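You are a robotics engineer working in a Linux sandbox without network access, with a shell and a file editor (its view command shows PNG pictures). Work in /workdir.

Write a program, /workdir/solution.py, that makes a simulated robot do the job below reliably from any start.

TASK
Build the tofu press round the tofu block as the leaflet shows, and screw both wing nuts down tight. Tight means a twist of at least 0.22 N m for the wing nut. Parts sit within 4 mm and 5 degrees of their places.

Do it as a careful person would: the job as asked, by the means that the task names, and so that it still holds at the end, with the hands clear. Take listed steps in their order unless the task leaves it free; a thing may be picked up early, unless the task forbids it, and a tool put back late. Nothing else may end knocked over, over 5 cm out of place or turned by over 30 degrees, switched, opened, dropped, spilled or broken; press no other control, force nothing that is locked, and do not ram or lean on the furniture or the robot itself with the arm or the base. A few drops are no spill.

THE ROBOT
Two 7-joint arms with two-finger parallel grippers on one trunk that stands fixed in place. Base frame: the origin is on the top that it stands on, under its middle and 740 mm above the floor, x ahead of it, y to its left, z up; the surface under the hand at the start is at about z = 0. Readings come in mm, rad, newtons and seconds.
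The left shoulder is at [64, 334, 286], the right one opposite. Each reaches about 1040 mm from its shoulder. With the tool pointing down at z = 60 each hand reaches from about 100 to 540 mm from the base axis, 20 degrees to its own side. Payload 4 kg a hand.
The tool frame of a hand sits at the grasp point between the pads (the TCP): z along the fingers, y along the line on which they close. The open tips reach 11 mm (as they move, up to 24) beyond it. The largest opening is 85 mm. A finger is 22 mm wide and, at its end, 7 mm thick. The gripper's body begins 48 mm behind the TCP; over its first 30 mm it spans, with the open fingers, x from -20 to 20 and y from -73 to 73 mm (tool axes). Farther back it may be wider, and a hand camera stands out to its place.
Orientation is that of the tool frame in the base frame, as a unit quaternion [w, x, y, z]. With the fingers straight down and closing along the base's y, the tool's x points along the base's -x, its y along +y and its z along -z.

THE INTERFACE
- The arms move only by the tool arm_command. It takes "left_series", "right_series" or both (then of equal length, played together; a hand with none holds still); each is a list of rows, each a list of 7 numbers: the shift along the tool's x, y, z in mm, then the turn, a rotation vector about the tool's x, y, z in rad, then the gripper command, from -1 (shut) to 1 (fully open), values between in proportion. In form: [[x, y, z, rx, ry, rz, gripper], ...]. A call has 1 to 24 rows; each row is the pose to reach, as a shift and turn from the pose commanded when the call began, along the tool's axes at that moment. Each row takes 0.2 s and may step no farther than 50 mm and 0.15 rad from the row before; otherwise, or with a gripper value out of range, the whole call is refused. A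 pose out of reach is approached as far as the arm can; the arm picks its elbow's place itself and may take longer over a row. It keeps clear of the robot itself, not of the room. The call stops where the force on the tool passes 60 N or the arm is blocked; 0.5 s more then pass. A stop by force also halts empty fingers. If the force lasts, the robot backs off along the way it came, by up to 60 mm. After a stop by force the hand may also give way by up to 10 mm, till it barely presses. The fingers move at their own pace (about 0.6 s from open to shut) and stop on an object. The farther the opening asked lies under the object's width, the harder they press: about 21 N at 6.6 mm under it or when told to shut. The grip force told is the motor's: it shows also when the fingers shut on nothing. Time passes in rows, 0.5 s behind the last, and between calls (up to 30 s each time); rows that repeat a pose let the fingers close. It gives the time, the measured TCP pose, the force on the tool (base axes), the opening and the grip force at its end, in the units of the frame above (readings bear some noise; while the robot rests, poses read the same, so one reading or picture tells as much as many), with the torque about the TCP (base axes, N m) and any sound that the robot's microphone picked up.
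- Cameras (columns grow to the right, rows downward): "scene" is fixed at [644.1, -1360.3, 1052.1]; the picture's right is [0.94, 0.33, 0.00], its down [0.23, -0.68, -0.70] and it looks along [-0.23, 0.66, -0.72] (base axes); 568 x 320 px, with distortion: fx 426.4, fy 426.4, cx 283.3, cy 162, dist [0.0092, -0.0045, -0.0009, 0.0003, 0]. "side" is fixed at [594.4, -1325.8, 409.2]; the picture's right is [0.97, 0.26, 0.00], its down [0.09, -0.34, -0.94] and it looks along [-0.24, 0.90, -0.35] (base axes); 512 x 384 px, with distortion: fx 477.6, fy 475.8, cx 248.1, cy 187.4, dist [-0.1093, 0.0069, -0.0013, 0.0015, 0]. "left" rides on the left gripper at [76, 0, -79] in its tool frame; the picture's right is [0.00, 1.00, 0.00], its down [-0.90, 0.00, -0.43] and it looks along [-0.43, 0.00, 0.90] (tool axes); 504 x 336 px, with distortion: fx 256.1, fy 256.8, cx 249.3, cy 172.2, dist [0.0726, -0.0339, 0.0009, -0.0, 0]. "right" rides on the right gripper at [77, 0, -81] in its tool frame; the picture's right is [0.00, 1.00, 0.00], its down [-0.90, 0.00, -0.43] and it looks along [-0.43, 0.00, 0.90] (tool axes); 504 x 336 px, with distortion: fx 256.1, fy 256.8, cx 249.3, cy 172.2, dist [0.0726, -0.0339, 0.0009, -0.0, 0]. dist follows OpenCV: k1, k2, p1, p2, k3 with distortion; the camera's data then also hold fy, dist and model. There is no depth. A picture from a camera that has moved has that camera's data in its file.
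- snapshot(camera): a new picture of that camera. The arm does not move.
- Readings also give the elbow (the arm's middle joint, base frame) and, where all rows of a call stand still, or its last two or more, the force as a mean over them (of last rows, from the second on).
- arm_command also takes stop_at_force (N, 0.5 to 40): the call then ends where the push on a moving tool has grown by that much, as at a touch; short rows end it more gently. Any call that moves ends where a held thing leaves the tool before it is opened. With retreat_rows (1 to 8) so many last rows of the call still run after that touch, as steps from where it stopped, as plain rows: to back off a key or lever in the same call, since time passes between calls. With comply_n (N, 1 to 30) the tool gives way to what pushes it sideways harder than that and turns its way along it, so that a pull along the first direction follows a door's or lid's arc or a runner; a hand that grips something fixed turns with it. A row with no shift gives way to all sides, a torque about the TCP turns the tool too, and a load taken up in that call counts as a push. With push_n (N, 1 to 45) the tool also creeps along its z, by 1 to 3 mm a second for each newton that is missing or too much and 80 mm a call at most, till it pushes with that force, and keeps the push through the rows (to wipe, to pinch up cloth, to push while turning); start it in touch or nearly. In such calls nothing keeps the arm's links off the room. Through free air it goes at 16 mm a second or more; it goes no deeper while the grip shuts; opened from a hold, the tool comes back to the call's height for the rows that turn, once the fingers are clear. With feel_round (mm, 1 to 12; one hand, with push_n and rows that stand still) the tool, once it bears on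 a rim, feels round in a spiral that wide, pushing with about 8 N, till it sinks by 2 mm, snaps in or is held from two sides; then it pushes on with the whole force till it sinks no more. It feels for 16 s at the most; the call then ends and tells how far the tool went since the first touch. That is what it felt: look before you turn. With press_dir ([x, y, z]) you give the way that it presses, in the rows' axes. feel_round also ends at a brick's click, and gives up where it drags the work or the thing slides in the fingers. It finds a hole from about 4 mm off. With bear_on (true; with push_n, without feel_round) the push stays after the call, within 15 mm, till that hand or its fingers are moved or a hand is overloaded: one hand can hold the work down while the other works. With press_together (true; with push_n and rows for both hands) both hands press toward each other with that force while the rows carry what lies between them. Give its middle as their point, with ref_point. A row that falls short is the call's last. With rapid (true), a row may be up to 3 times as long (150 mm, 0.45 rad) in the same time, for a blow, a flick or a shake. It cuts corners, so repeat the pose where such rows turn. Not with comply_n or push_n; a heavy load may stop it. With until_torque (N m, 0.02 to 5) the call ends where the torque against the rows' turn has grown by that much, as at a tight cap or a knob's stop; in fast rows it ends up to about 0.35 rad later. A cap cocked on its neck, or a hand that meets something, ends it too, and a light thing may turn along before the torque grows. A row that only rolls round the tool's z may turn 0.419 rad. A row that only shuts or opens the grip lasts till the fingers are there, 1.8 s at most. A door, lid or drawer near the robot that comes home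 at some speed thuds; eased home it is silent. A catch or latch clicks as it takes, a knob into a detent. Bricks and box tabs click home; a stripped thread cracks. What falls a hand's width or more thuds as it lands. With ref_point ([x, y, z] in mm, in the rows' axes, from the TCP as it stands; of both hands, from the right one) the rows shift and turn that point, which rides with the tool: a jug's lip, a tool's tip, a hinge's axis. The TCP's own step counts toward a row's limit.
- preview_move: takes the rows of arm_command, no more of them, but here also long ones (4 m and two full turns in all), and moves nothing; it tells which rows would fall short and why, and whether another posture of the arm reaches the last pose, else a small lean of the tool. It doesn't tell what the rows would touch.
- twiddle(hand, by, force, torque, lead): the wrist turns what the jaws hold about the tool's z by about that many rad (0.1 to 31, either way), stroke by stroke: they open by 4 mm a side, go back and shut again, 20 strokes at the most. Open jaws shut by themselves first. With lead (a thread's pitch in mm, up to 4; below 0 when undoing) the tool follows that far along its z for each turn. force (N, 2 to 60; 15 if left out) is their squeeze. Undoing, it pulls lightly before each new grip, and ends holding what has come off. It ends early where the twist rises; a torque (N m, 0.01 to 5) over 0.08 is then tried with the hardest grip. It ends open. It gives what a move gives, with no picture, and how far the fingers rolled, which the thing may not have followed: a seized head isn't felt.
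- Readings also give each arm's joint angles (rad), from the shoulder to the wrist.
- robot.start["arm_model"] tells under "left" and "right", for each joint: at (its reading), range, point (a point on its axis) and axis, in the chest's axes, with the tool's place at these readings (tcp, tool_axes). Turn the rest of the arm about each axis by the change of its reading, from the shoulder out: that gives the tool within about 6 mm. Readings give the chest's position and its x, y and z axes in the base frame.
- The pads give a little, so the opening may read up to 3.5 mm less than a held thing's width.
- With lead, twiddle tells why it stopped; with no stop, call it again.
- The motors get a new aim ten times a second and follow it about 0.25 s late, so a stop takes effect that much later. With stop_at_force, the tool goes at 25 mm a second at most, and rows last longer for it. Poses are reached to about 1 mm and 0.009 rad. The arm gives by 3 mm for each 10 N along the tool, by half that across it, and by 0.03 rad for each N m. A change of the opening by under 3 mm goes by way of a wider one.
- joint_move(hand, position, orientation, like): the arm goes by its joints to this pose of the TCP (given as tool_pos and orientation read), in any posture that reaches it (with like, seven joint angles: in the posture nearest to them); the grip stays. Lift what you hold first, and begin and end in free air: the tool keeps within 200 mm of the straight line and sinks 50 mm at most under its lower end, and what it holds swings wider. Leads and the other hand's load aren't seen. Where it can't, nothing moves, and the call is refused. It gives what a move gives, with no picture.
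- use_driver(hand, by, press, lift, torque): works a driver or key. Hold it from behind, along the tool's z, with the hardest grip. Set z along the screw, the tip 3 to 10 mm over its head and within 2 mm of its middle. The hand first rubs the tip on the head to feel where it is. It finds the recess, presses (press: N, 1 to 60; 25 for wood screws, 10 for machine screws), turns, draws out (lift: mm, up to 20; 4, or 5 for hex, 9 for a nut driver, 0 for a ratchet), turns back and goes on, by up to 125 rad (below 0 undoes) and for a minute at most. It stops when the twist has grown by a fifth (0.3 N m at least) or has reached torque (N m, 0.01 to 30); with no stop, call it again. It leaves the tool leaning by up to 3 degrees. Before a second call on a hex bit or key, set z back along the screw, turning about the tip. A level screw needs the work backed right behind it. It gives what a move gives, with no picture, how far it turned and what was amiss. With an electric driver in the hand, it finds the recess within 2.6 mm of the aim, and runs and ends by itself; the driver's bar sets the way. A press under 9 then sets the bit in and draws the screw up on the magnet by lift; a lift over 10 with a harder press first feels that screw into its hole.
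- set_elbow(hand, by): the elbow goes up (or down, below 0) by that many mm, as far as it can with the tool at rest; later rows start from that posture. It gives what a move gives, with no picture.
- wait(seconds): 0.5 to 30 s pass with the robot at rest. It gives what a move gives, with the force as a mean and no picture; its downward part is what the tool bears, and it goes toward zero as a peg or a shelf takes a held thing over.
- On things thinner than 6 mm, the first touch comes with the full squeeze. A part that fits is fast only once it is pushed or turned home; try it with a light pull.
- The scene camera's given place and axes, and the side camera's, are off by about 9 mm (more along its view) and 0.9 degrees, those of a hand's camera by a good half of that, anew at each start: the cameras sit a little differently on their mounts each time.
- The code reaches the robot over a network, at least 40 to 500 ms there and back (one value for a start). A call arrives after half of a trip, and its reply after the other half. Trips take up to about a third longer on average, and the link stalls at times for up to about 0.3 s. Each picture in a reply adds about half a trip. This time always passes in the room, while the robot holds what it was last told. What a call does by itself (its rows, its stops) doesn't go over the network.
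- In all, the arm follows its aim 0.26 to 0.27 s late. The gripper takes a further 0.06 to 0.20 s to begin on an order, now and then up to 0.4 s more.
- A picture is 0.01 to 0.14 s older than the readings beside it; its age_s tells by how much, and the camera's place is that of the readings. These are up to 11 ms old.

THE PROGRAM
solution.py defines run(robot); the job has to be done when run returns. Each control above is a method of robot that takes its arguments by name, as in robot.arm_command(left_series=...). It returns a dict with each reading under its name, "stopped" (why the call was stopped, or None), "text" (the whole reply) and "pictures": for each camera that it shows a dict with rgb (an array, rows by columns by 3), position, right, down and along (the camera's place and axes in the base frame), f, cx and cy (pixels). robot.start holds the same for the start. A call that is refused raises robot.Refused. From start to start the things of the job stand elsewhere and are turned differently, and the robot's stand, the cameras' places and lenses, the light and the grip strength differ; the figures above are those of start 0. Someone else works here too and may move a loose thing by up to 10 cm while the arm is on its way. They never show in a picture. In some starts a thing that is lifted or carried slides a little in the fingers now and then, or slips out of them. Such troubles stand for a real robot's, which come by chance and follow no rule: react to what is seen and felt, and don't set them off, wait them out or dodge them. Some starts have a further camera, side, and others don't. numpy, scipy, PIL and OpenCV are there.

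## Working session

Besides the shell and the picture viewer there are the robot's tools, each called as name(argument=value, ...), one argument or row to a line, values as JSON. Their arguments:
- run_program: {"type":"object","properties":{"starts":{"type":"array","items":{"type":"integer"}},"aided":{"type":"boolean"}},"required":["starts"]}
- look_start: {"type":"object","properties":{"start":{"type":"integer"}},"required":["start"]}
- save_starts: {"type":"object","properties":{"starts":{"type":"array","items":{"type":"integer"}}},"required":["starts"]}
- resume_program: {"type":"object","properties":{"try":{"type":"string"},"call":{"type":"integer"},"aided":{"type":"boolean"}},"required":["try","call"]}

Start 0 reads:
clock: 0.0
left_tool_pos: [536.5, -84.0, 292.1]
left_orientation: [0.0, 0.0, 1.0, 0.0]
left_contact_force: [0.0, -0.2, 0.1]
left_moment: [-0.01, 0.01, 0.0]
left_opening: 85.1
left_grasp_force: 0.1
left_joint angles: [0.733, 0.862, 0.075, 0.574, -0.058, 1.707, 2.449]
left_elbow: [302.4, 126.7, 557.8]
right_tool_pos: [451.2, -606.3, 249.2]
right_orientation: [0.0, 0.0, 1.0, 0.0]
right_contact_force: [-0.3, -0.1, 0.3]
right_moment: [0.01, 0.0, -0.01]
right_opening: 85.0
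right_grasp_force: 0.0
right_joint angles: [-0.386, 0.457, 0.358, 1.475, -0.164, 1.237, -2.377]
right_elbow: [230.2, -407.4, 660.5]
chest position: [-0.0, -0.0, 285.8]
chest axes: [[1.0, 0.0002, 0.0], [-0.0002, 1.0, 0.0], [0.0, 0.0, 1.0]]
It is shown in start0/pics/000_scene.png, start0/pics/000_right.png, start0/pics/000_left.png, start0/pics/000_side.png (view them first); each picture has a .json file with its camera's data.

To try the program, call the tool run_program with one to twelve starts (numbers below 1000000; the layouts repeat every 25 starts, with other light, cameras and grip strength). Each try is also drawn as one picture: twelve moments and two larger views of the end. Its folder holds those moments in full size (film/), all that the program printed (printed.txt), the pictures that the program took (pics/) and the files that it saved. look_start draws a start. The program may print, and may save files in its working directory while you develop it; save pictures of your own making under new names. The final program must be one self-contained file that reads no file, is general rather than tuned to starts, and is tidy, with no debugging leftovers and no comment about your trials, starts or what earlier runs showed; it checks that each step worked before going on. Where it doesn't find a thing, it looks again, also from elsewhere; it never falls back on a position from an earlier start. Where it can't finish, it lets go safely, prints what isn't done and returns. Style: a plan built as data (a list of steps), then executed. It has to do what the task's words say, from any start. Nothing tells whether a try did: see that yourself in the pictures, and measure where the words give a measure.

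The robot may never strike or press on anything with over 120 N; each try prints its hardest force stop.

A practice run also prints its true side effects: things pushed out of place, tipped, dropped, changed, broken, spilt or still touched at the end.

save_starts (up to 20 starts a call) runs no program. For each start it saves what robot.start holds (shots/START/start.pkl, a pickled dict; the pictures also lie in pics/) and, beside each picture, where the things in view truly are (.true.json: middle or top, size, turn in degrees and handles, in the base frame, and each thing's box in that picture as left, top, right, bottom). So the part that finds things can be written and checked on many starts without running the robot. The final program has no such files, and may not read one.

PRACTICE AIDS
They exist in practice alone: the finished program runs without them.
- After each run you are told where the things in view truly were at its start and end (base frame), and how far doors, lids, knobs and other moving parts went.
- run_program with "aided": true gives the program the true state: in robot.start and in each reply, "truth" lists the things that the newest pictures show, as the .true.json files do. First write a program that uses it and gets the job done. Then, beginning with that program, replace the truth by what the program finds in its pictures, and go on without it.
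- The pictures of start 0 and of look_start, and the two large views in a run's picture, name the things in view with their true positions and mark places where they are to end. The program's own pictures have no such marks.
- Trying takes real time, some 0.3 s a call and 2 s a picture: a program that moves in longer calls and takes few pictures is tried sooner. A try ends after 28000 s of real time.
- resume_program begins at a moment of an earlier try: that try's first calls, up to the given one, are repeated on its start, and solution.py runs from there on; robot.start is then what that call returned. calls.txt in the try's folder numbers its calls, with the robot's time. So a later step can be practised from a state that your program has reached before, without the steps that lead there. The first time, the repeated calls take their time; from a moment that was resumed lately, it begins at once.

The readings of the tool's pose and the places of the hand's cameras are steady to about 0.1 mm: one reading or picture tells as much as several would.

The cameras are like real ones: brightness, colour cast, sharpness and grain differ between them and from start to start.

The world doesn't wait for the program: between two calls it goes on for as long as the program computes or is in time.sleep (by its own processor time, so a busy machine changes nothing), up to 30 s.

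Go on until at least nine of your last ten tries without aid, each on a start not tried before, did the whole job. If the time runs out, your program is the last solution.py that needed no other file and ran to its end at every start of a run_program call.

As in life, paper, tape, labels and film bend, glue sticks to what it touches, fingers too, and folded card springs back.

```bash
cd /workdir; ls -laR . | head -50; cat start0/pics/*.json; nproc; free -g; python3 -c "import cv2, scipy, numpy; print(cv2.__version__, scipy.__version__, numpy.__version__)"; python3 --version; pip list 2>/dev/null
```

```text
.:
total 16
drwxr-xr-x  4 agent agent 4096 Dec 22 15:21 .
drwxr-xr-x 22 root  root  4096 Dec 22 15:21 ..
drwxr-xr-x  2 agent agent 4096 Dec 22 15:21 pics
drwxr-xr-x  3 agent agent 4096 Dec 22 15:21 start0

./pics:
total 8
drwxr-xr-x 2 agent agent 4096 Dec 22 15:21 .
drwxr-xr-x 4 agent agent 4096 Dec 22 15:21 ..

./start0:
total 12
drwxr-xr-x 3 agent agent 4096 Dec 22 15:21 .
drwxr-xr-x 4 agent agent 4096 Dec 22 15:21 ..
drwxr-xr-x 2 agent agent 4096 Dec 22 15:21 pics

./start0/pics:
total 960
drwxr-xr-x 2 agent agent   4096 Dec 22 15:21 .
drwxr-xr-x 3 agent agent   4096 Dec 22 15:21 ..
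-rw-r--r-- 1 agent agent    270 Jan  1  1970 000_left.json
-rw-r--r-- 1 agent agent 220364 Jan  1  1970 000_left.png
-rw-r--r-- 1 agent agent    271 Jan  1  1970 000_right.json
-rw-r--r-- 1 agent agent 213883 Jan  1  1970 000_right.png
-rw-r--r-- 1 agent agent    274 Jan  1  1970 000_scene.json
-rw-r--r-- 1 agent agent 243655 Jan  1  1970 000_scene.png
-rw-r--r-- 1 agent agent    273 Jan  1  1970 000_side.json
-rw-r--r-- 1 agent agent 272491 Jan  1  1970 000_side.png
{"position": [461.1, -84.0, 372.0], "right": [-0.0004, 1.0, -0.0005], "down": [0.9026, 0.0006, 0.4305], "along": [0.4305, -0.0003, -0.9026], "f": 256.1, "cx": 249.3, "cy": 172.2, "fy": 256.8, "dist": [0.0726, -0.0339, 0.0009, -0.0, 0], "model": "radial", "age_s": 0.036}{"position": [374.2, -606.7, 330.6], "right": [-0.0006, 1.0, -0.0004], "down": [0.9026, 0.0007, 0.4305], "along": [0.4305, -0.0001, -0.9026], "f": 256.1, "cx": 249.3, "cy": 172.2, "fy": 256.8, "dist": [0.0726, -0.0339, 0.0009, -0.0, 0], "model": "radial", "age_s": 0.041}{"position": [644.1, -1360.3, 1052.1], "right": [0.945, 0.3272, 0.0], "down": [0.2343, -0.6766, -0.6981], "along": [-0.2284, 0.6597, -0.716], "f": 426.4, "cx": 283.3, "cy": 162.0, "fy": 426.4, "dist": [0.0092, -0.0045, -0.0009, 0.0003, 0], "model": "radial", "age_s": 0.055}{"position": [594.4, -1325.8, 409.2], "right": [0.9669, 0.2552, 0.0], "down": [0.09, -0.3408, -0.9358], "along": [-0.2388, 0.9048, -0.3525], "f": 477.6, "cx": 248.1, "cy": 187.4, "fy": 475.8, "dist": [-0.1093, 0.0069, -0.0013, 0.0015, 0], "model": "radial", "age_s": 0.096}2
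               total        used        free      shared  buff/cache   available
Mem:               3           0           3           0           0           3
Swap:              0           0           0
4.12.0 1.16.1 2.3.5
Python 3.13.15
```

View /workdir/start0/pics/000_scene.png

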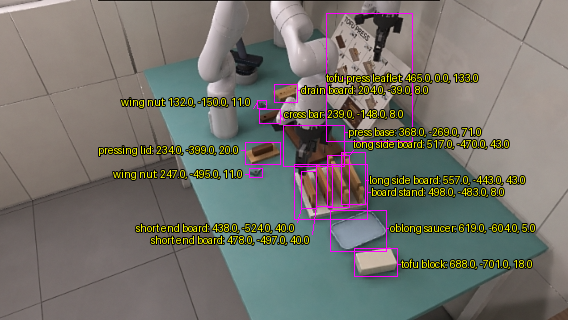

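View /workdir/start0/pics/000_right.png

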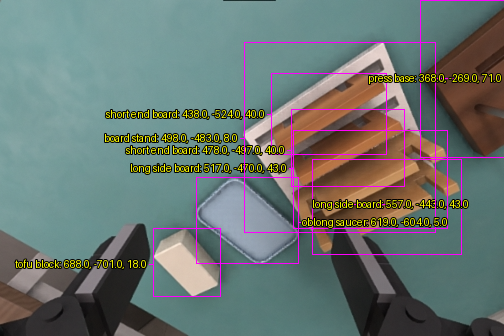

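View /workdir/start0/pics/000_left.png

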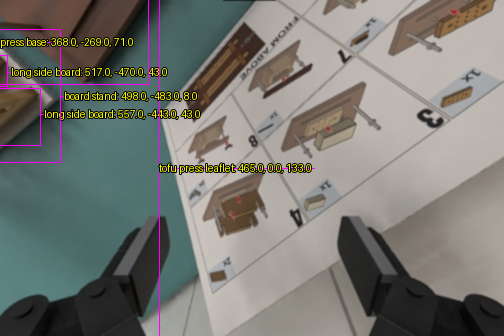

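View /workdir/start0/pics/000_side.png

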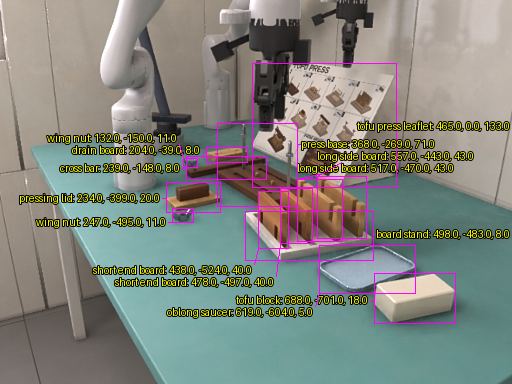

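save_starts(
  starts=[0,1,2,3,4,5,6,7,8,9,10,11,12,13,14,15,16,17,18,19],
)

```text
shots/0: start.pkl, pics/000_scene.true.json, pics/000_right.true.json, pics/000_left.true.json, pics/000_side.true.json
shots/1: start.pkl, pics/000_scene.true.json, pics/000_right.true.json, pics/000_left.true.json, pics/000_side.true.json
shots/2: start.pkl, pics/000_scene.true.json, pics/000_right.true.json, pics/000_left.true.json, pics/000_side.true.json
shots/3: start.pkl, pics/000_scene.true.json, pics/000_right.true.json, pics/000_left.true.json, pics/000_side.true.json
shots/4: start.pkl, pics/000_scene.true.json, pics/000_right.true.json, pics/000_left.true.json, pics/000_side.true.json
shots/5: start.pkl, pics/000_scene.true.json, pics/000_right.true.json, pics/000_left.true.json, pics/000_side.true.json
shots/6: start.pkl, pics/000_scene.true.json, pics/000_right.true.json, pics/000_left.true.json, pics/000_side.true.json
shots/7: start.pkl, pics/000_scene.true.json, pics/000_right.true.json, pics/000_left.true.json, pics/000_side.true.json
shots/8: start.pkl, pics/000_scene.true.json, pics/000_right.true.json, pics/000_left.true.json, pics/000_side.true.json
shots/9: start.pkl, pics/000_scene.true.json, pics/000_right.true.json, pics/000_left.true.json, pics/000_side.true.json
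shots/10: start.pkl, pics/000_scene.true.json, pics/000_right.true.json, pics/000_left.true.json, pics/000_side.true.json
shots/11: start.pkl, pics/000_scene.true.json, pics/000_right.true.json, pics/000_left.true.json, pics/000_side.true.json
shots/12: start.pkl, pics/000_scene.true.json, pics/000_right.true.json, pics/000_left.true.json, pics/000_side.true.json
shots/13: start.pkl, pics/000_scene.true.json, pics/000_right.true.json, pics/000_left.true.json, pics/000_side.true.json
shots/14: start.pkl, pics/000_scene.true.json, pics/000_right.true.json, pics/000_left.true.json, pics/000_side.true.json
shots/15: start.pkl, pics/000_scene.true.json, pics/000_right.true.json, pics/000_left.true.json, pics/000_side.true.json
shots/16: start.pkl, pics/000_scene.true.json, pics/000_right.true.json, pics/000_left.true.json, pics/000_side.true.json
shots/17: start.pkl, pics/000_scene.true.json, pics/000_right.true.json, pics/000_left.true.json, pics/000_side.true.json
shots/18: start.pkl, pics/000_scene.true.json, pics/000_right.true.json, pics/000_left.true.json, pics/000_side.true.json
shots/19: start.pkl, pics/000_scene.true.json, pics/000_right.true.json, pics/000_left.true.json, pics/000_side.true.json
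```

look_start(
  start=1,
)

```text
clock: 0.0
left_tool_pos: [372.9, -49.1, 332.0]
left_orientation: [0.0, 0.0, 1.0, 0.0]
left_contact_force: [0.0, 0.6, -0.6]
left_moment: [0.01, 0.04, -0.01]
left_opening: 85.1
left_grasp_force: 0.0
left_joint angles: [0.895, 0.436, 0.028, 1.215, -0.012, 1.491, 2.272]
left_elbow: [175.1, 195.6, 668.8]
right_tool_pos: [441.3, -609.6, 267.5]
right_orientation: [0.0, 0.0, 1.0, 0.0]
right_contact_force: [0.3, 0.4, 0.0]
right_moment: [0.02, 0.03, 0.01]
right_opening: 85.4
right_grasp_force: 0.0
right_joint angles: [-0.433, 0.426, 0.307, 1.457, -0.131, 1.278, -2.388]
right_elbow: [217.0, -408.3, 670.1]
chest position: [0.0, 0.0, 285.9]
chest axes: [[1.0, 0.0002, 0.0], [-0.0002, 1.0, 0.0], [0.0, 0.0, 1.0]]
pictures: runs/002_start1/pics/000_scene.png, runs/002_start1/pics/000_right.png, runs/002_start1/pics/000_left.png, runs/002_start1/pics/000_side.png
```

```bash
cd /workdir; cat shots/0/pics/000_scene.true.json; echo; cat shots/1/pics/000_scene.true.json; python3 -c "
import pickle
d=pickle.load(open('shots/0/start.pkl','rb'))
for k,v in d.items():
    if k=='pictures':
        for c,p in v.items(): print(c,{a:(b.shape if a=='rgb' else b) for a,b in p.items()})
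    else: print(k,repr(v))
"
```

```text
{"time_s": 0.0, "things": [{"name": "drain board", "centre": [204.0, -39.0, 8.0], "size": [108.0, 57.0, 16.0], "yaw": 50.0, "tilt": 0, "foot_top_z": [0.0, 16.0], "box": [274, 84, 297, 102]}, {"name": "tofu block", "centre": [688.0, -701.0, 18.0], "size": [102.0, 52.0, 36.0], "yaw": -149.0, "tilt": 0, "foot_top_z": [0.0, 36.0], "box": [354, 248, 397, 276]}, {"name": "long side board", "centre": [517.0, -470.0, 43.0], "size": [12.0, 164.0, 74.0], "yaw": 34.0, "tilt": 0, "foot_top_z": [6.0, 80.0], "box": [327, 155, 349, 207]}, {"name": "long side board", "centre": [557.0, -443.0, 43.0], "size": [12.0, 164.0, 74.0], "yaw": 34.0, "tilt": 0, "foot_top_z": [6.0, 80.0], "box": [341, 152, 365, 204]}, {"name": "short end board", "centre": [438.0, -524.0, 40.0], "size": [12.0, 116.0, 68.0], "yaw": 34.0, "tilt": 0, "foot_top_z": [6.0, 74.0], "box": [301, 171, 316, 208]}, {"name": "short end board", "centre": [478.0, -497.0, 40.0], "size": [12.0, 116.0, 68.0], "yaw": 34.0, "tilt": 0, "foot_top_z": [6.0, 74.0], "box": [316, 164, 332, 206]}, {"name": "pressing lid", "centre": [234.0, -399.0, 20.0], "size": [108.0, 58.0, 40.0], "yaw": -134.0, "tilt": 0, "foot_top_z": [0.0, 40.0], "box": [245, 142, 280, 164]}, {"name": "cross bar", "centre": [239.0, -148.0, 8.0], "size": [234.0, 30.0, 16.0], "yaw": 49.0, "tilt": 0, "foot_top_z": [0.0, 16.0], "box": [259, 109, 280, 123]}, {"name": "wing nut", "centre": [247.0, -495.0, 11.0], "size": [46.0, 19.0, 21.0], "yaw": -133.0, "tilt": 0, "foot_top_z": [0.0, 21.0], "box": [249, 168, 262, 177]}, {"name": "wing nut", "centre": [132.0, -150.0, 11.0], "size": [46.0, 19.0, 21.0], "yaw": -13.0, "tilt": 0, "foot_top_z": [0.0, 21.0], "box": [257, 100, 266, 108]}, {"name": "tofu press leaflet", "centre": [465.0, 0.0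, 133.0], "size": [420.0, 193.0, 265.0], "yaw": -45.0, "tilt": 0, "foot_top_z": [0.0, 265.0], "box": [326, 13, 412, 141]}, {"name": "board stand", "centre": [498.0, -483.0, 8.0], "size": [184.0, 184.0, 16.0], "yaw": -56.0, "tilt": 0, "foot_top_z": [0.0, 16.0], "box": [294, 164, 367, 219]}, {"name": "oblong saucer", "centre": [619.0, -604.0, 5.0], "size": [150.0, 96.0, 10.0], "yaw": 45.0, "tilt": 0, "foot_top_z": [0.0, 10.0], "box": [330, 210, 386, 251]}, {"name": "press base", "centre": [368.0, -269.0, 71.0], "size": [240.0, 136.0, 142.0], "yaw": -45.0, "tilt": 0, "foot_top_z": [0.0, 142.0], "box": [283, 125, 344, 166]}]}
{"time_s": 0.0, "things": [{"name": "drain board", "centre": [276.0, 12.0, 8.0], "size": [108.0, 57.0, 16.0], "yaw": -154.0, "tilt": 0, "foot_top_z": [0.0, 16.0], "box": [263, 103, 288, 117]}, {"name": "tofu block", "centre": [631.0, -668.0, 18.0], "size": [102.0, 52.0, 36.0], "yaw": 43.0, "tilt": 0, "foot_top_z": [0.0, 36.0], "box": [333, 217, 363, 244]}, {"name": "long side board", "centre": [582.0, -382.0, 43.0], "size": [12.0, 164.0, 74.0], "yaw": 48.0, "tilt": 0, "foot_top_z": [6.0, 80.0], "box": [322, 151, 354, 185]}, {"name": "long side board", "centre": [614.0, -346.0, 43.0], "size": [12.0, 164.0, 74.0], "yaw": 48.0, "tilt": 0, "foot_top_z": [6.0, 80.0], "box": [330, 147, 362, 179]}, {"name": "short end board", "centre": [517.0, -452.0, 40.0], "size": [12.0, 116.0, 68.0], "yaw": 48.0, "tilt": 0, "foot_top_z": [6.0, 74.0], "box": [310, 167, 333, 194]}, {"name": "short end board", "centre": [550.0, -417.0, 40.0], "size": [12.0, 116.0, 68.0], "yaw": 48.0, "tilt": 0, "foot_top_z": [6.0, 74.0], "box": [318, 161, 341, 189]}, {"name": "pressing lid", "centre": [232.0, -302.0, 20.0], "size": [108.0, 58.0, 40.0], "yaw": 48.0, "tilt": 0, "foot_top_z": [0.0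, 40.0], "box": [245, 145, 271, 165]}, {"name": "cross bar", "centre": [274.0, -129.0, 8.0], "size": [234.0, 30.0, 16.0], "yaw": 50.0, "tilt": 0, "foot_top_z": [0.0, 16.0], "box": [251, 115, 291, 144]}, {"name": "wing nut", "centre": [285.0, -406.0, 11.0], "size": [46.0, 19.0, 21.0], "yaw": -89.0, "tilt": 0, "foot_top_z": [0.0, 21.0], "box": [264, 168, 269, 177]}, {"name": "wing nut", "centre": [174.0, -262.0, 11.0], "size": [46.0, 19.0, 21.0], "yaw": -119.0, "tilt": 0, "foot_top_z": [0.0, 21.0], "box": [243, 143, 249, 151]}, {"name": "oblong saucer", "centre": [528.0, -675.0, 5.0], "size": [150.0, 96.0, 10.0], "yaw": 80.0, "tilt": 0, "foot_top_z": [0.0, 10.0], "box": [305, 214, 337, 250]}, {"name": "board stand", "centre": [566.0, -399.0, 8.0], "size": [184.0, 184.0, 16.0], "yaw": -42.0, "tilt": 0, "foot_top_z": [0.0, 16.0], "box": [304, 157, 364, 202]}, {"name": "press base", "centre": [403.0, -233.0, 71.0], "size": [240.0, 136.0, 142.0], "yaw": -45.0, "tilt": 0, "foot_top_z": [0.0, 142.0], "box": [270, 113, 327, 168]}, {"name": "tofu press leaflet", "centre": [656.0, -128.0, 133.0], "size": [420.0, 193.0, 265.0], "yaw": -50.0, "tilt": 0, "foot_top_z": [0.0, 265.0], "box": [315, 63, 406, 172]}]}stopped None
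text 'clock: 0.0\nleft_tool_pos: [536.5, -84.0, 292.1]\nleft_orientation: [0.0, 0.0, 1.0, 0.0]\nleft_contact_force: [0.0, -0.2, 0.1]\nleft_moment: [-0.01, 0.01, 0.0]\nleft_opening: 85.1\nleft_grasp_force: 0.1\nleft_joint angles: [0.733, 0.862, 0.075, 0.574, -0.058, 1.707, 2.449]\nleft_elbow: [302.4, 126.7, 557.8]\nright_tool_pos: [451.2, -606.3, 249.2]\nright_orientation: [0.0, 0.0, 1.0, 0.0]\nright_contact_force: [-0.3, -0.1, 0.3]\nright_moment: [0.01, 0.0, -0.01]\nright_opening: 85.0\nright_grasp_force: 0.0\nright_joint angles: [-0.386, 0.457, 0.358, 1.475, -0.164, 1.237, -2.377]\nright_elbow: [230.2, -407.4, 660.5]\nchest position: [-0.0, -0.0, 285.8]\nchest axes: [[1.0, 0.0002, 0.0], [-0.0002, 1.0, 0.0], [0.0, 0.0, 1.0]]'
clock 0.0
left_tool_pos [536.5, -84.0, 292.1]
left_orientation [0.0, 0.0, 1.0, 0.0]
left_contact_force [0.0, -0.2, 0.1]
left_moment [-0.01, 0.01, 0.0]
left_opening 85.1
left_grasp_force 0.1
left_joint angles [0.733, 0.862, 0.075, 0.574, -0.058, 1.707, 2.449]
left_elbow [302.4, 126.7, 557.8]
right_tool_pos [451.2, -606.3, 249.2]
right_orientation [0.0, 0.0, 1.0, 0.0]
right_contact_force [-0.3, -0.1, 0.3]
right_moment [0.01, 0.0, -0.01]
right_opening 85.0
right_grasp_force 0.0
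right_joint angles [-0.386, 0.457, 0.358, 1.475, -0.164, 1.237, -2.377]
right_elbow [230.2, -407.4, 660.5]
chest position [-0.0, -0.0, 285.8]
chest axes [[1.0, 0.0002, 0.0], [-0.0002, 1.0, 0.0], [0.0, 0.0, 1.0]]
scene {'position': array([  644.1, -1360.3,  1052.1]), 'right': array([0.945 , 0.3272, 0.    ]), 'down': array([ 0.2343, -0.6766, -0.6981]), 'along': array([-0.2284,  0.6597, -0.716 ]), 'f': 426.4, 'cx': 283.3, 'cy': 162.0, 'fy': 426.4, 'dist': array([ 0.0092, -0.0045, -0.0009,  0.0003,  0.    ]), 'model': 'radial', 'age_s': 0.055, 'rgb': (320, 568, 3)}
right {'position': array([ 374.2, -606.7,  330.6]), 'right': array([-6.e-04,  1.e+00, -4.e-04]), 'down': array([9.026e-01, 7.000e-04, 4.305e-01]), 'along': array([ 4.305e-01, -1.000e-04, -9.026e-01]), 'f': 256.1, 'cx': 249.3, 'cy': 172.2, 'fy': 256.8, 'dist': array([ 0.0726, -0.0339,  0.0009, -0.    ,  0.    ]), 'model': 'radial', 'age_s': 0.041, 'rgb': (336, 504, 3)}
left {'position': array([461.1, -84. , 372. ]), 'right': array([-4.e-04,  1.e+00, -5.e-04]), 'down': array([9.026e-01, 6.000e-04, 4.305e-01]), 'along': array([ 4.305e-01, -3.000e-04, -9.026e-01]), 'f': 256.1, 'cx': 249.3, 'cy': 172.2, 'fy': 256.8, 'dist': array([ 0.0726, -0.0339,  0.0009, -0.    ,  0.    ]), 'model': 'radial', 'age_s': 0.036, 'rgb': (336, 504, 3)}
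side {'position': array([  594.4, -1325.8,   409.2]), 'right': array([0.9669, 0.2552, 0.    ]), 'down': array([ 0.09  , -0.3408, -0.9358]), 'along': array([-0.2388,  0.9048, -0.3525]), 'f': 477.6, 'cx': 248.1, 'cy': 187.4, 'fy': 475.8, 'dist': array([-0.1093,  0.0069, -0.0013,  0.0015,  0.    ]), 'model': 'radial', 'age_s': 0.096, 'rgb': (384, 512, 3)}
arm_model {'left': {'at': [0.73339, 0.86167, 0.07418, 0.57474, -0.05672, 1.70623, 2.44905], 'range': [[-3.05433, 3.05433], [-2.19911, 2.19911], [-3.05433, 3.05433], [0.03491, 2.53073], [-3.05433, 3.05433], [-2.04204, 2.04204], [-3.05433, 3.05433]], 'point': [[60.0, 330.0, -128.3], [63.6, 334.0, 0.0], [186.5, 231.8, 137.0], [301.0, 120.0, 273.7], [455.9, -16.8, 301.5], [536.6, -84.0, 315.8], [536.5, -84.1, 148.4]], 'axis': [[0.0, 0.0, -1.0], [0.6695, 0.7429, 0.0], [0.5637, -0.508, 0.6512], [0.6317, 0.7731, 0.0563], [0.7624, -0.6328, 0.1352], [0.6387, 0.7695, 0.0001], [0.0002, 0.0, -1.0]], 'slides': [False, False, False, False, False, False, False], 'tcp': [536.5, -84.1, 6.3], 'tool_axes': [[-1.0, 0.0002, -0.0002], [0.0002, 1.0, 0.0], [0.0002, 0.0, -1.0]]}, 'right': {'at': [-0.38519, 0.45797, 0.35832, 1.47498, -0.16476, 1.23831, -2.37784], 'range': [[-3.05433, 3.05433], [-2.19911, 2.19911], [-3.05433, 3.05433], [0.03491, 2.53073], [-3.05433, 3.05433], [-2.04204, 2.04204], [-3.05433, 3.05433]], 'point': [[60.0, -330.0, -128.3], [58.0, -335.0, 0.0], [141.8, -375.8, 188.7], [232.1, -406.0, 376.5], [378.5, -537.4, 307.5], [451.0, -606.6, 272.9], [451.1, -606.4, 105.5]], 'axis': [[0.0, 0.0, 1.0], [0.3757, 0.9267, 0.0], [-0.4097, 0.1661, -0.897], [0.6434, 0.7497, -0.155], [-0.6829, 0.6536, 0.3263], [0.6914, 0.7225, 0.0001], [-0.0001, 0.0001, 1.0]], 'slides': [False, False, False, False, False, False, False], 'tcp': [451.1, -606.4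, -36.6], 'tool_axes': [[-1.0, -0.0002, -0.0001], [-0.0002, 1.0, -0.0001], [0.0001, -0.0001, -1.0]]}}
```

View /workdir/runs/002_start1/pics/000_scene.png

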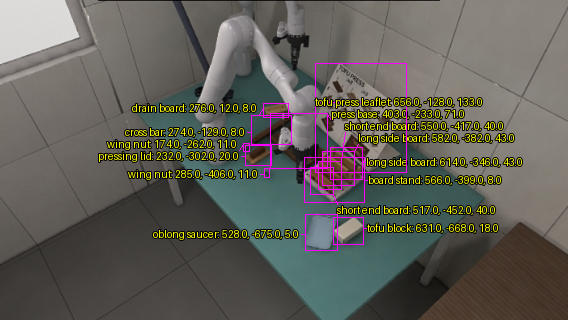

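View /workdir/runs/002_start1/pics/000_side.png

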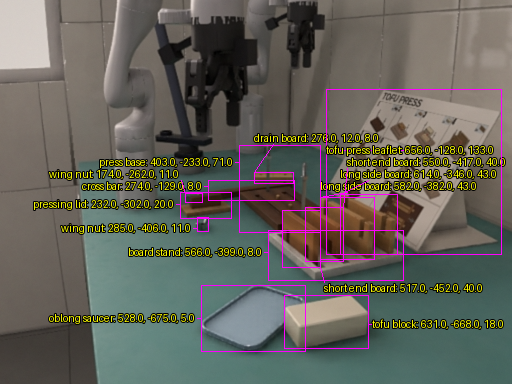

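save_starts(
  starts=[20,21,22,23,24,25,26,27,28,29],
)

```text
shots/20: start.pkl, pics/000_scene.true.json, pics/000_right.true.json, pics/000_left.true.json, pics/000_side.true.json
shots/21: start.pkl, pics/000_scene.true.json, pics/000_right.true.json, pics/000_left.true.json, pics/000_side.true.json
shots/22: start.pkl, pics/000_scene.true.json, pics/000_right.true.json, pics/000_left.true.json, pics/000_side.true.json
shots/23: start.pkl, pics/000_scene.true.json, pics/000_right.true.json, pics/000_left.true.json, pics/000_side.true.json
shots/24: start.pkl, pics/000_scene.true.json, pics/000_right.true.json, pics/000_left.true.json, pics/000_side.true.json
shots/25: start.pkl, pics/000_scene.true.json, pics/000_right.true.json, pics/000_left.true.json, pics/000_side.true.json
shots/26: start.pkl, pics/000_scene.true.json, pics/000_right.true.json, pics/000_left.true.json, pics/000_side.true.json
shots/27: start.pkl, pics/000_scene.true.json, pics/000_right.true.json, pics/000_left.true.json, pics/000_side.true.json
shots/28: start.pkl, pics/000_scene.true.json, pics/000_right.true.json, pics/000_left.true.json, pics/000_side.true.json
shots/29: start.pkl, pics/000_scene.true.json, pics/000_right.true.json, pics/000_left.true.json, pics/000_side.true.json
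```

```bash
cd /workdir; mkdir -p dev; cat > dev/lay.py <<'E'
import json,glob,pickle,numpy as np,cv2
def truth(s):
    T=[]
    for f in sorted(glob.glob(f'/workdir/shots/{s}/pics/*.true.json')):
        for t in json.load(open(f))['things']:
            if not any(u['name']==t['name'] and u['centre']==t['centre'] for u in T): T.append(t)
    return T
if __name__=='__main__':
    ims=[]
    for s in range(30):
        T=truth(s); d=pickle.load(open(f'shots/{s}/start.pkl','rb'))
        print(s,list(d['pictures']),d['left_tool_pos'],d['right_tool_pos'],d['chest position'],d['pictures']['scene']['position'],d['pictures']['right']['f'],d['pictures']['right']['rgb'].shape,d['pictures']['scene']['rgb'].shape)
        if s<4 or s>24:
          for t in sorted(T,key=lambda t:t['name']): print('   ',t['name'],t['centre'],t['size'],t['yaw'])
        im=np.full((400,400,3),255,np.uint8)
        P=lambda x,y:(int(x/3+60),int(-y/3+90))
        for t in T:
            a=np.radians(t['yaw']);R=np.array([[np.cos(a),-np.sin(a)],[np.sin(a),np.cos(a)]])
            c=np.array([[1,1],[1,-1],[-1,-1],[-1,1]])*np.array(t['size'][:2])/2@R.T+t['centre'][:2]
            cv2.polylines(im,[np.array([P(*p) for p in c])],True,(0,0,0),1)
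            cv2.putText(im,t['name'][:5],P(*t['centre'][:2]),0,.3,(0,0,255))
        for h in('left','right'): cv2.circle(im,P(*d[h+'_tool_pos'][:2]),5,(255,0,0))
        cv2.circle(im,P(60,-330),15,(0,150,0));cv2.circle(im,P(0,0),5,(0,150,0))
        cv2.putText(im,str(s),(5,20),0,.6,(0,0,0))
        ims.append(im)
    cv2.imwrite('pics/lay.png',np.vstack([np.hstack(ims[i*5:i*5+5]) for i in range(5)]))
E
python3 dev/lay.py
```

```text
0 ['scene', 'right', 'left', 'side'] [536.5, -84.0, 292.1] [451.2, -606.3, 249.2] [-0.0, -0.0, 285.8] [  644.1 -1360.3  1052.1] 256.1 (336, 504, 3) (320, 568, 3)
    board stand [498.0, -483.0, 8.0] [184.0, 184.0, 16.0] -56.0
    cross bar [239.0, -148.0, 8.0] [234.0, 30.0, 16.0] 49.0
    drain board [204.0, -39.0, 8.0] [108.0, 57.0, 16.0] 50.0
    long side board [517.0, -470.0, 43.0] [12.0, 164.0, 74.0] 34.0
    long side board [557.0, -443.0, 43.0] [12.0, 164.0, 74.0] 34.0
    oblong saucer [619.0, -604.0, 5.0] [150.0, 96.0, 10.0] 45.0
    press base [368.0, -269.0, 71.0] [240.0, 136.0, 142.0] -45.0
    pressing lid [234.0, -399.0, 20.0] [108.0, 58.0, 40.0] -134.0
    short end board [438.0, -524.0, 40.0] [12.0, 116.0, 68.0] 34.0
    short end board [478.0, -497.0, 40.0] [12.0, 116.0, 68.0] 34.0
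    tofu block [688.0, -701.0, 18.0] [102.0, 52.0, 36.0] -149.0
    tofu press leaflet [465.0, 0.0, 133.0] [420.0, 193.0, 265.0] -45.0
    wing nut [247.0, -495.0, 11.0] [46.0, 19.0, 21.0] -133.0
    wing nut [132.0, -150.0, 11.0] [46.0, 19.0, 21.0] -13.0
1 ['scene', 'right', 'left', 'side'] [372.9, -49.1, 332.0] [441.3, -609.6, 267.5] [0.0, 0.0, 285.9] [  479.6 -1595.6  1379.6] 256.1 (336, 504, 3) (320, 568, 3)
    board stand [566.0, -399.0, 8.0] [184.0, 184.0, 16.0] -42.0
    cross bar [274.0, -129.0, 8.0] [234.0, 30.0, 16.0] 50.0
    drain board [276.0, 12.0, 8.0] [108.0, 57.0, 16.0] -154.0
    long side board [582.0, -382.0, 43.0] [12.0, 164.0, 74.0] 48.0
    long side board [614.0, -346.0, 43.0] [12.0, 164.0, 74.0] 48.0
    oblong saucer [528.0, -675.0, 5.0] [150.0, 96.0, 10.0] 80.0
    press base [403.0, -233.0, 71.0] [240.0, 136.0, 142.0] -45.0
    pressing lid [232.0, -302.0, 20.0] [108.0, 58.0, 40.0] 48.0
    short end board [517.0, -452.0, 40.0] [12.0, 116.0, 68.0] 48.0
    short end board [550.0, -417.0, 40.0] [12.0, 116.0, 68.0] 48.0
    tofu block [631.0, -668.0, 18.0] [102.0, 52.0, 36.0] 43.0
    tofu press leaflet [656.0, -128.0, 133.0] [420.0, 193.0, 265.0] -50.0
    wing nut [285.0, -406.0, 11.0] [46.0, 19.0, 21.0] -89.0
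    wing nut [174.0, -262.0, 11.0] [46.0, 19.0, 21.0] -119.0
2 ['scene', 'right', 'left', 'side'] [538.4, -74.3, 297.6] [459.7, -595.8, 252.2] [-0.0, 0.0, 286.0] [651.9 558.3 645. ] 256.1 (336, 504, 3) (320, 568, 3)
    board stand [342.0, -349.0, 8.0] [184.0, 184.0, 16.0] -94.0
    cross bar [339.0, 115.0, 8.0] [234.0, 30.0, 16.0] 10.0
    drain board [280.0, 259.0, 8.0] [108.0, 57.0, 16.0] -161.0
    long side board [366.0, -351.0, 43.0] [12.0, 164.0, 74.0] -4.0
    long side board [413.0, -355.0, 43.0] [12.0, 164.0, 74.0] -4.0
    oblong saucer [350.0, -562.0, 5.0] [150.0, 96.0, 10.0] -16.0
    press base [370.0, -100.0, 71.0] [240.0, 136.0, 142.0] -90.0
    pressing lid [186.0, -337.0, 20.0] [108.0, 58.0, 40.0] -94.0
    short end board [270.0, -344.0, 40.0] [12.0, 116.0, 68.0] -4.0
    short end board [318.0, -348.0, 40.0] [12.0, 116.0, 68.0] -4.0
    tofu block [350.0, -562.0, 22.0] [102.0, 52.0, 36.0] -19.0
    tofu press leaflet [580.0, -64.0, 133.0] [420.0, 193.0, 265.0] -92.0
    wing nut [196.0, -151.0, 11.0] [46.0, 19.0, 21.0] -129.0
    wing nut [217.0, 4.0, 11.0] [46.0, 19.0, 21.0] -166.0
3 ['scene', 'right', 'left', 'side'] [542.5, -32.2, 325.8] [409.7, -561.4, 343.1] [0.1, -0.1, 285.9] [  564.9 -1225.4  1083.4] 256.1 (336, 504, 3) (320, 568, 3)
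    board stand [471.0, -358.0, 8.0] [184.0, 184.0, 16.0] -42.0
    cross bar [31.0, -179.0, 8.0] [234.0, 30.0, 16.0] -162.0
    drain board [180.0, 66.0, 8.0] [108.0, 57.0, 16.0] -83.0
    long side board [487.0, -340.0, 43.0] [12.0, 164.0, 74.0] 48.0
    long side board [519.0, -304.0, 43.0] [12.0, 164.0, 74.0] 48.0
    oblong saucer [549.0, -578.0, 5.0] [150.0, 96.0, 10.0] 67.0
    press base [332.0, -163.0, 71.0] [240.0, 136.0, 142.0] -45.0
    pressing lid [225.0, -473.0, 20.0] [108.0, 58.0, 40.0] 113.0
    short end board [423.0, -411.0, 40.0] [12.0, 116.0, 68.0] 48.0
    short end board [455.0, -375.0, 40.0] [12.0, 116.0, 68.0] 48.0
    tofu block [549.0, -578.0, 22.0] [102.0, 52.0, 36.0] 64.0
    tofu press leaflet [579.0, 3.0, 133.0] [420.0, 193.0, 265.0] -46.0
    wing nut [153.0, -300.0, 11.0] [46.0, 19.0, 21.0] -137.0
    wing nut [528.0, -194.0, 11.0] [46.0, 19.0, 21.0] 18.0
4 ['scene', 'right', 'left', 'side'] [539.9, 61.9, 328.6] [474.5, -421.3, 264.0] [-0.1, -0.0, 285.8] [-112.6  377.5  848.6] 256.1 (336, 504, 3) (320, 568, 3)
5 ['scene', 'right', 'left', 'side'] [515.4, 172.2, 248.2] [443.9, -313.6, 299.0] [-0.0, 0.2, 285.6] [489.7 716.2 626.7] 256.1 (336, 504, 3) (320, 568, 3)
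6 ['scene', 'right', 'left', 'side'] [429.5, 163.4, 344.7] [508.8, -275.2, 288.2] [0.1, -0.0, 285.9] [-140.1 -462.7  936.9] 256.1 (336, 504, 3) (320, 568, 3)
7 ['scene', 'right', 'left', 'side'] [374.2, -38.7, 257.2] [359.6, -549.3, 262.1] [-0.1, 0.0, 285.8] [  361.2 -1561.7  1315.7] 256.1 (336, 504, 3) (320, 568, 3)
8 ['scene', 'right', 'left', 'side'] [540.9, -52.0, 305.2] [437.6, -638.3, 323.3] [0.0, 0.0, 285.9] [ 712.4 -844.8  686.2] 256.1 (336, 504, 3) (320, 568, 3)
9 ['scene', 'right', 'left', 'side'] [535.4, -89.6, 251.7] [404.3, -479.2, 349.1] [0.2, 0.1, 285.9] [  773.  -1767.7  1078.9] 256.1 (336, 504, 3) (320, 568, 3)
10 ['scene', 'right', 'left', 'side'] [542.4, -30.8, 295.7] [418.7, -638.5, 255.5] [0.0, 0.1, 285.8] [ -9.8 183.7 860.3] 256.1 (336, 504, 3) (320, 568, 3)
11 ['scene', 'right', 'left', 'side'] [541.5, -45.9, 289.0] [164.7, -653.7, 319.0] [0.1, -0.0, 285.8] [  612.2 -1139.3  1173.1] 256.1 (336, 504, 3) (320, 568, 3)
12 ['scene', 'right', 'left', 'side'] [453.2, -76.7, 335.8] [385.1, -504.0, 324.3] [0.0, -0.1, 285.8] [ 799.4 -429.3  868.1] 256.1 (336, 504, 3) (320, 568, 3)
13 ['scene', 'right', 'left', 'side'] [501.2, 210.1, 267.2] [429.0, -165.7, 332.9] [-0.1, 0.1, 285.9] [ 152.1 -859.5  691.8] 256.1 (336, 504, 3) (320, 568, 3)
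14 ['scene', 'right', 'left', 'side'] [376.1, -3.4, 350.3] [415.7, -469.5, 324.9] [-0.1, 0.1, 285.7] [  814.6 -1341.1  1280. ] 256.1 (336, 504, 3) (320, 568, 3)
15 ['scene', 'right', 'left', 'side'] [406.1, 215.8, 281.3] [435.1, -149.1, 327.2] [-0.1, -0.1, 285.8] [1376.5  515.2 1042.8] 256.1 (336, 504, 3) (320, 568, 3)
16 ['scene', 'right', 'left', 'side'] [375.9, -12.0, 272.9] [470.7, -524.8, 341.5] [0.1, 0.1, 285.8] [  327.6 -1153.    761.7] 256.1 (336, 504, 3) (320, 568, 3)
17 ['scene', 'right', 'left', 'side'] [542.1, -37.0, 328.1] [464.3, -590.2, 282.7] [0.1, 0.1, 285.7] [-153.4 -136.8  870. ] 256.1 (336, 504, 3) (320, 568, 3)
18 ['scene', 'right', 'left', 'side'] [543.3, -8.6, 331.3] [430.0, -482.6, 310.3] [-0.1, -0.1, 285.9] [  657.5 -1054.2   697.3] 256.1 (336, 504, 3) (320, 568, 3)
19 ['scene', 'right', 'left', 'side'] [443.4, 121.7, 327.8] [420.5, -186.0, 324.2] [0.0, -0.1, 285.8] [-265.8  322.9  809.2] 256.1 (336, 504, 3) (320, 568, 3)
20 ['scene', 'right', 'left', 'side'] [540.8, -52.7, 315.7] [387.8, -492.8, 353.3] [0.3, -0.0, 285.9] [  430.7 -1145.5   811.9] 256.1 (336, 504, 3) (320, 568, 3)
21 ['scene', 'right', 'left', 'side'] [540.4, -56.7, 282.9] [498.2, -544.6, 292.7] [-0.1, -0.2, 285.8] [-257.2 -147.4  918.9] 256.1 (336, 504, 3) (320, 568, 3)
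22 ['scene', 'right', 'left', 'side'] [375.9, -19.5, 342.7] [484.8, -575.3, 256.0] [-0.1, 0.1, 285.7] [-330.9   16.   701.6] 256.1 (336, 504, 3) (320, 568, 3)
23 ['scene', 'right', 'left', 'side'] [451.5, 86.5, 282.0] [475.2, -264.1, 277.6] [-0.0, -0.0, 285.9] [-146.   365.6  958.3] 256.1 (336, 504, 3) (320, 568, 3)
24 ['scene', 'right', 'left', 'side'] [375.1, -29.9, 277.1] [409.8, -498.7, 342.5] [0.0, 0.1, 285.9] [-284.4 -114.7  766.8] 256.1 (336, 504, 3) (320, 568, 3)
25 ['scene', 'right', 'left', 'side'] [538.7, -70.8, 317.3] [503.2, -554.3, 286.7] [-0.1, -0.1, 285.7] [  346.3 -1738.3  1255.2] 256.1 (336, 504, 3) (320, 568, 3)
    board stand [498.0, -483.0, 8.0] [184.0, 184.0, 16.0] -56.0
    cross bar [239.0, -148.0, 8.0] [234.0, 30.0, 16.0] 49.0
    drain board [204.0, -39.0, 8.0] [108.0, 57.0, 16.0] 50.0
    long side board [517.0, -470.0, 43.0] [12.0, 164.0, 74.0] 34.0
    long side board [557.0, -443.0, 43.0] [12.0, 164.0, 74.0] 34.0
    oblong saucer [619.0, -604.0, 5.0] [150.0, 96.0, 10.0] 45.0
    press base [368.0, -269.0, 71.0] [240.0, 136.0, 142.0] -45.0
    pressing lid [234.0, -399.0, 20.0] [108.0, 58.0, 40.0] -134.0
    short end board [438.0, -524.0, 40.0] [12.0, 116.0, 68.0] 34.0
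    short end board [478.0, -497.0, 40.0] [12.0, 116.0, 68.0] 34.0
    tofu block [688.0, -701.0, 18.0] [102.0, 52.0, 36.0] -149.0
    tofu press leaflet [465.0, 0.0, 133.0] [420.0, 193.0, 265.0] -45.0
    wing nut [247.0, -495.0, 11.0] [46.0, 19.0, 21.0] -133.0
    wing nut [132.0, -150.0, 11.0] [46.0, 19.0, 21.0] -13.0
26 ['scene', 'right', 'left', 'side'] [543.4, -4.6, 285.8] [415.4, -627.3, 264.4] [-0.2, 0.0, 285.6] [1027.2 -678.4  802. ] 256.1 (336, 504, 3) (320, 568, 3)
    board stand [566.0, -399.0, 8.0] [184.0, 184.0, 16.0] -42.0
    cross bar [274.0, -129.0, 8.0] [234.0, 30.0, 16.0] 50.0
    drain board [276.0, 12.0, 8.0] [108.0, 57.0, 16.0] -154.0
    long side board [582.0, -382.0, 43.0] [12.0, 164.0, 74.0] 48.0
    long side board [614.0, -346.0, 43.0] [12.0, 164.0, 74.0] 48.0
    oblong saucer [528.0, -675.0, 5.0] [150.0, 96.0, 10.0] 80.0
    press base [403.0, -233.0, 71.0] [240.0, 136.0, 142.0] -45.0
    pressing lid [232.0, -302.0, 20.0] [108.0, 58.0, 40.0] 48.0
    short end board [517.0, -452.0, 40.0] [12.0, 116.0, 68.0] 48.0
    short end board [550.0, -417.0, 40.0] [12.0, 116.0, 68.0] 48.0
    tofu block [631.0, -668.0, 18.0] [102.0, 52.0, 36.0] 43.0
    tofu press leaflet [656.0, -128.0, 133.0] [420.0, 193.0, 265.0] -50.0
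    wing nut [285.0, -406.0, 11.0] [46.0, 19.0, 21.0] -89.0
    wing nut [174.0, -262.0, 11.0] [46.0, 19.0, 21.0] -119.0
27 ['scene', 'right', 'left', 'side'] [376.0, -15.0, 348.9] [406.8, -632.7, 290.8] [0.1, 0.0, 285.8] [-286.5  383.9  790.9] 256.1 (336, 504, 3) (320, 568, 3)
    board stand [342.0, -349.0, 8.0] [184.0, 184.0, 16.0] -94.0
    cross bar [339.0, 115.0, 8.0] [234.0, 30.0, 16.0] 10.0
    drain board [280.0, 259.0, 8.0] [108.0, 57.0, 16.0] -161.0
    long side board [366.0, -351.0, 43.0] [12.0, 164.0, 74.0] -4.0
    long side board [413.0, -355.0, 43.0] [12.0, 164.0, 74.0] -4.0
    oblong saucer [350.0, -562.0, 5.0] [150.0, 96.0, 10.0] -16.0
    press base [370.0, -100.0, 71.0] [240.0, 136.0, 142.0] -90.0
    pressing lid [186.0, -337.0, 20.0] [108.0, 58.0, 40.0] -94.0
    short end board [270.0, -344.0, 40.0] [12.0, 116.0, 68.0] -4.0
    short end board [318.0, -348.0, 40.0] [12.0, 116.0, 68.0] -4.0
    tofu block [350.0, -562.0, 22.0] [102.0, 52.0, 36.0] -19.0
    tofu press leaflet [580.0, -64.0, 133.0] [420.0, 193.0, 265.0] -92.0
    wing nut [196.0, -151.0, 11.0] [46.0, 19.0, 21.0] -129.0
    wing nut [217.0, 4.0, 11.0] [46.0, 19.0, 21.0] -166.0
28 ['scene', 'right', 'left', 'side'] [376.3, -2.0, 245.2] [402.0, -423.3, 339.3] [0.0, -0.1, 285.9] [  701.6 -1004.8   733.3] 256.1 (336, 504, 3) (320, 568, 3)
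    board stand [471.0, -358.0, 8.0] [184.0, 184.0, 16.0] -42.0
    cross bar [31.0, -179.0, 8.0] [234.0, 30.0, 16.0] -162.0
    drain board [180.0, 66.0, 8.0] [108.0, 57.0, 16.0] -83.0
    long side board [487.0, -340.0, 43.0] [12.0, 164.0, 74.0] 48.0
    long side board [519.0, -304.0, 43.0] [12.0, 164.0, 74.0] 48.0
    oblong saucer [549.0, -578.0, 5.0] [150.0, 96.0, 10.0] 67.0
    press base [332.0, -163.0, 71.0] [240.0, 136.0, 142.0] -45.0
    pressing lid [225.0, -473.0, 20.0] [108.0, 58.0, 40.0] 113.0
    short end board [423.0, -411.0, 40.0] [12.0, 116.0, 68.0] 48.0
    short end board [455.0, -375.0, 40.0] [12.0, 116.0, 68.0] 48.0
    tofu block [549.0, -578.0, 22.0] [102.0, 52.0, 36.0] 64.0
    tofu press leaflet [579.0, 3.0, 133.0] [420.0, 193.0, 265.0] -46.0
    wing nut [153.0, -300.0, 11.0] [46.0, 19.0, 21.0] -137.0
    wing nut [528.0, -194.0, 11.0] [46.0, 19.0, 21.0] 18.0
29 ['scene', 'right', 'left', 'side'] [376.2, -14.6, 258.8] [419.8, -346.0, 336.3] [0.0, 0.1, 286.0] [-123.1  503.6  736.6] 256.1 (336, 504, 3) (320, 568, 3)
    board stand [318.0, -336.0, 8.0] [184.0, 184.0, 16.0] -91.0
    cross bar [296.0, 114.0, 8.0] [234.0, 30.0, 16.0] 2.0
    drain board [399.0, 252.0, 8.0] [108.0, 57.0, 16.0] 120.0
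    long side board [342.0, -337.0, 43.0] [12.0, 164.0, 74.0] -1.0
    long side board [390.0, -338.0, 43.0] [12.0, 164.0, 74.0] -1.0
    oblong saucer [310.0, -515.0, 5.0] [150.0, 96.0, 10.0] 0.0
    press base [370.0, -100.0, 71.0] [240.0, 136.0, 142.0] -90.0
    pressing lid [248.0, -124.0, 20.0] [108.0, 58.0, 40.0] -89.0
    short end board [246.0, -335.0, 40.0] [12.0, 116.0, 68.0] -1.0
    short end board [294.0, -336.0, 40.0] [12.0, 116.0, 68.0] -1.0
    tofu block [544.0, -383.0, 18.0] [102.0, 52.0, 36.0] 67.0
    tofu press leaflet [584.0, -25.0, 133.0] [420.0, 193.0, 265.0] -91.0
    wing nut [120.0, 9.0, 11.0] [46.0, 19.0, 21.0] -170.0
    wing nut [171.0, -293.0, 11.0] [46.0, 19.0, 21.0] 131.0
```

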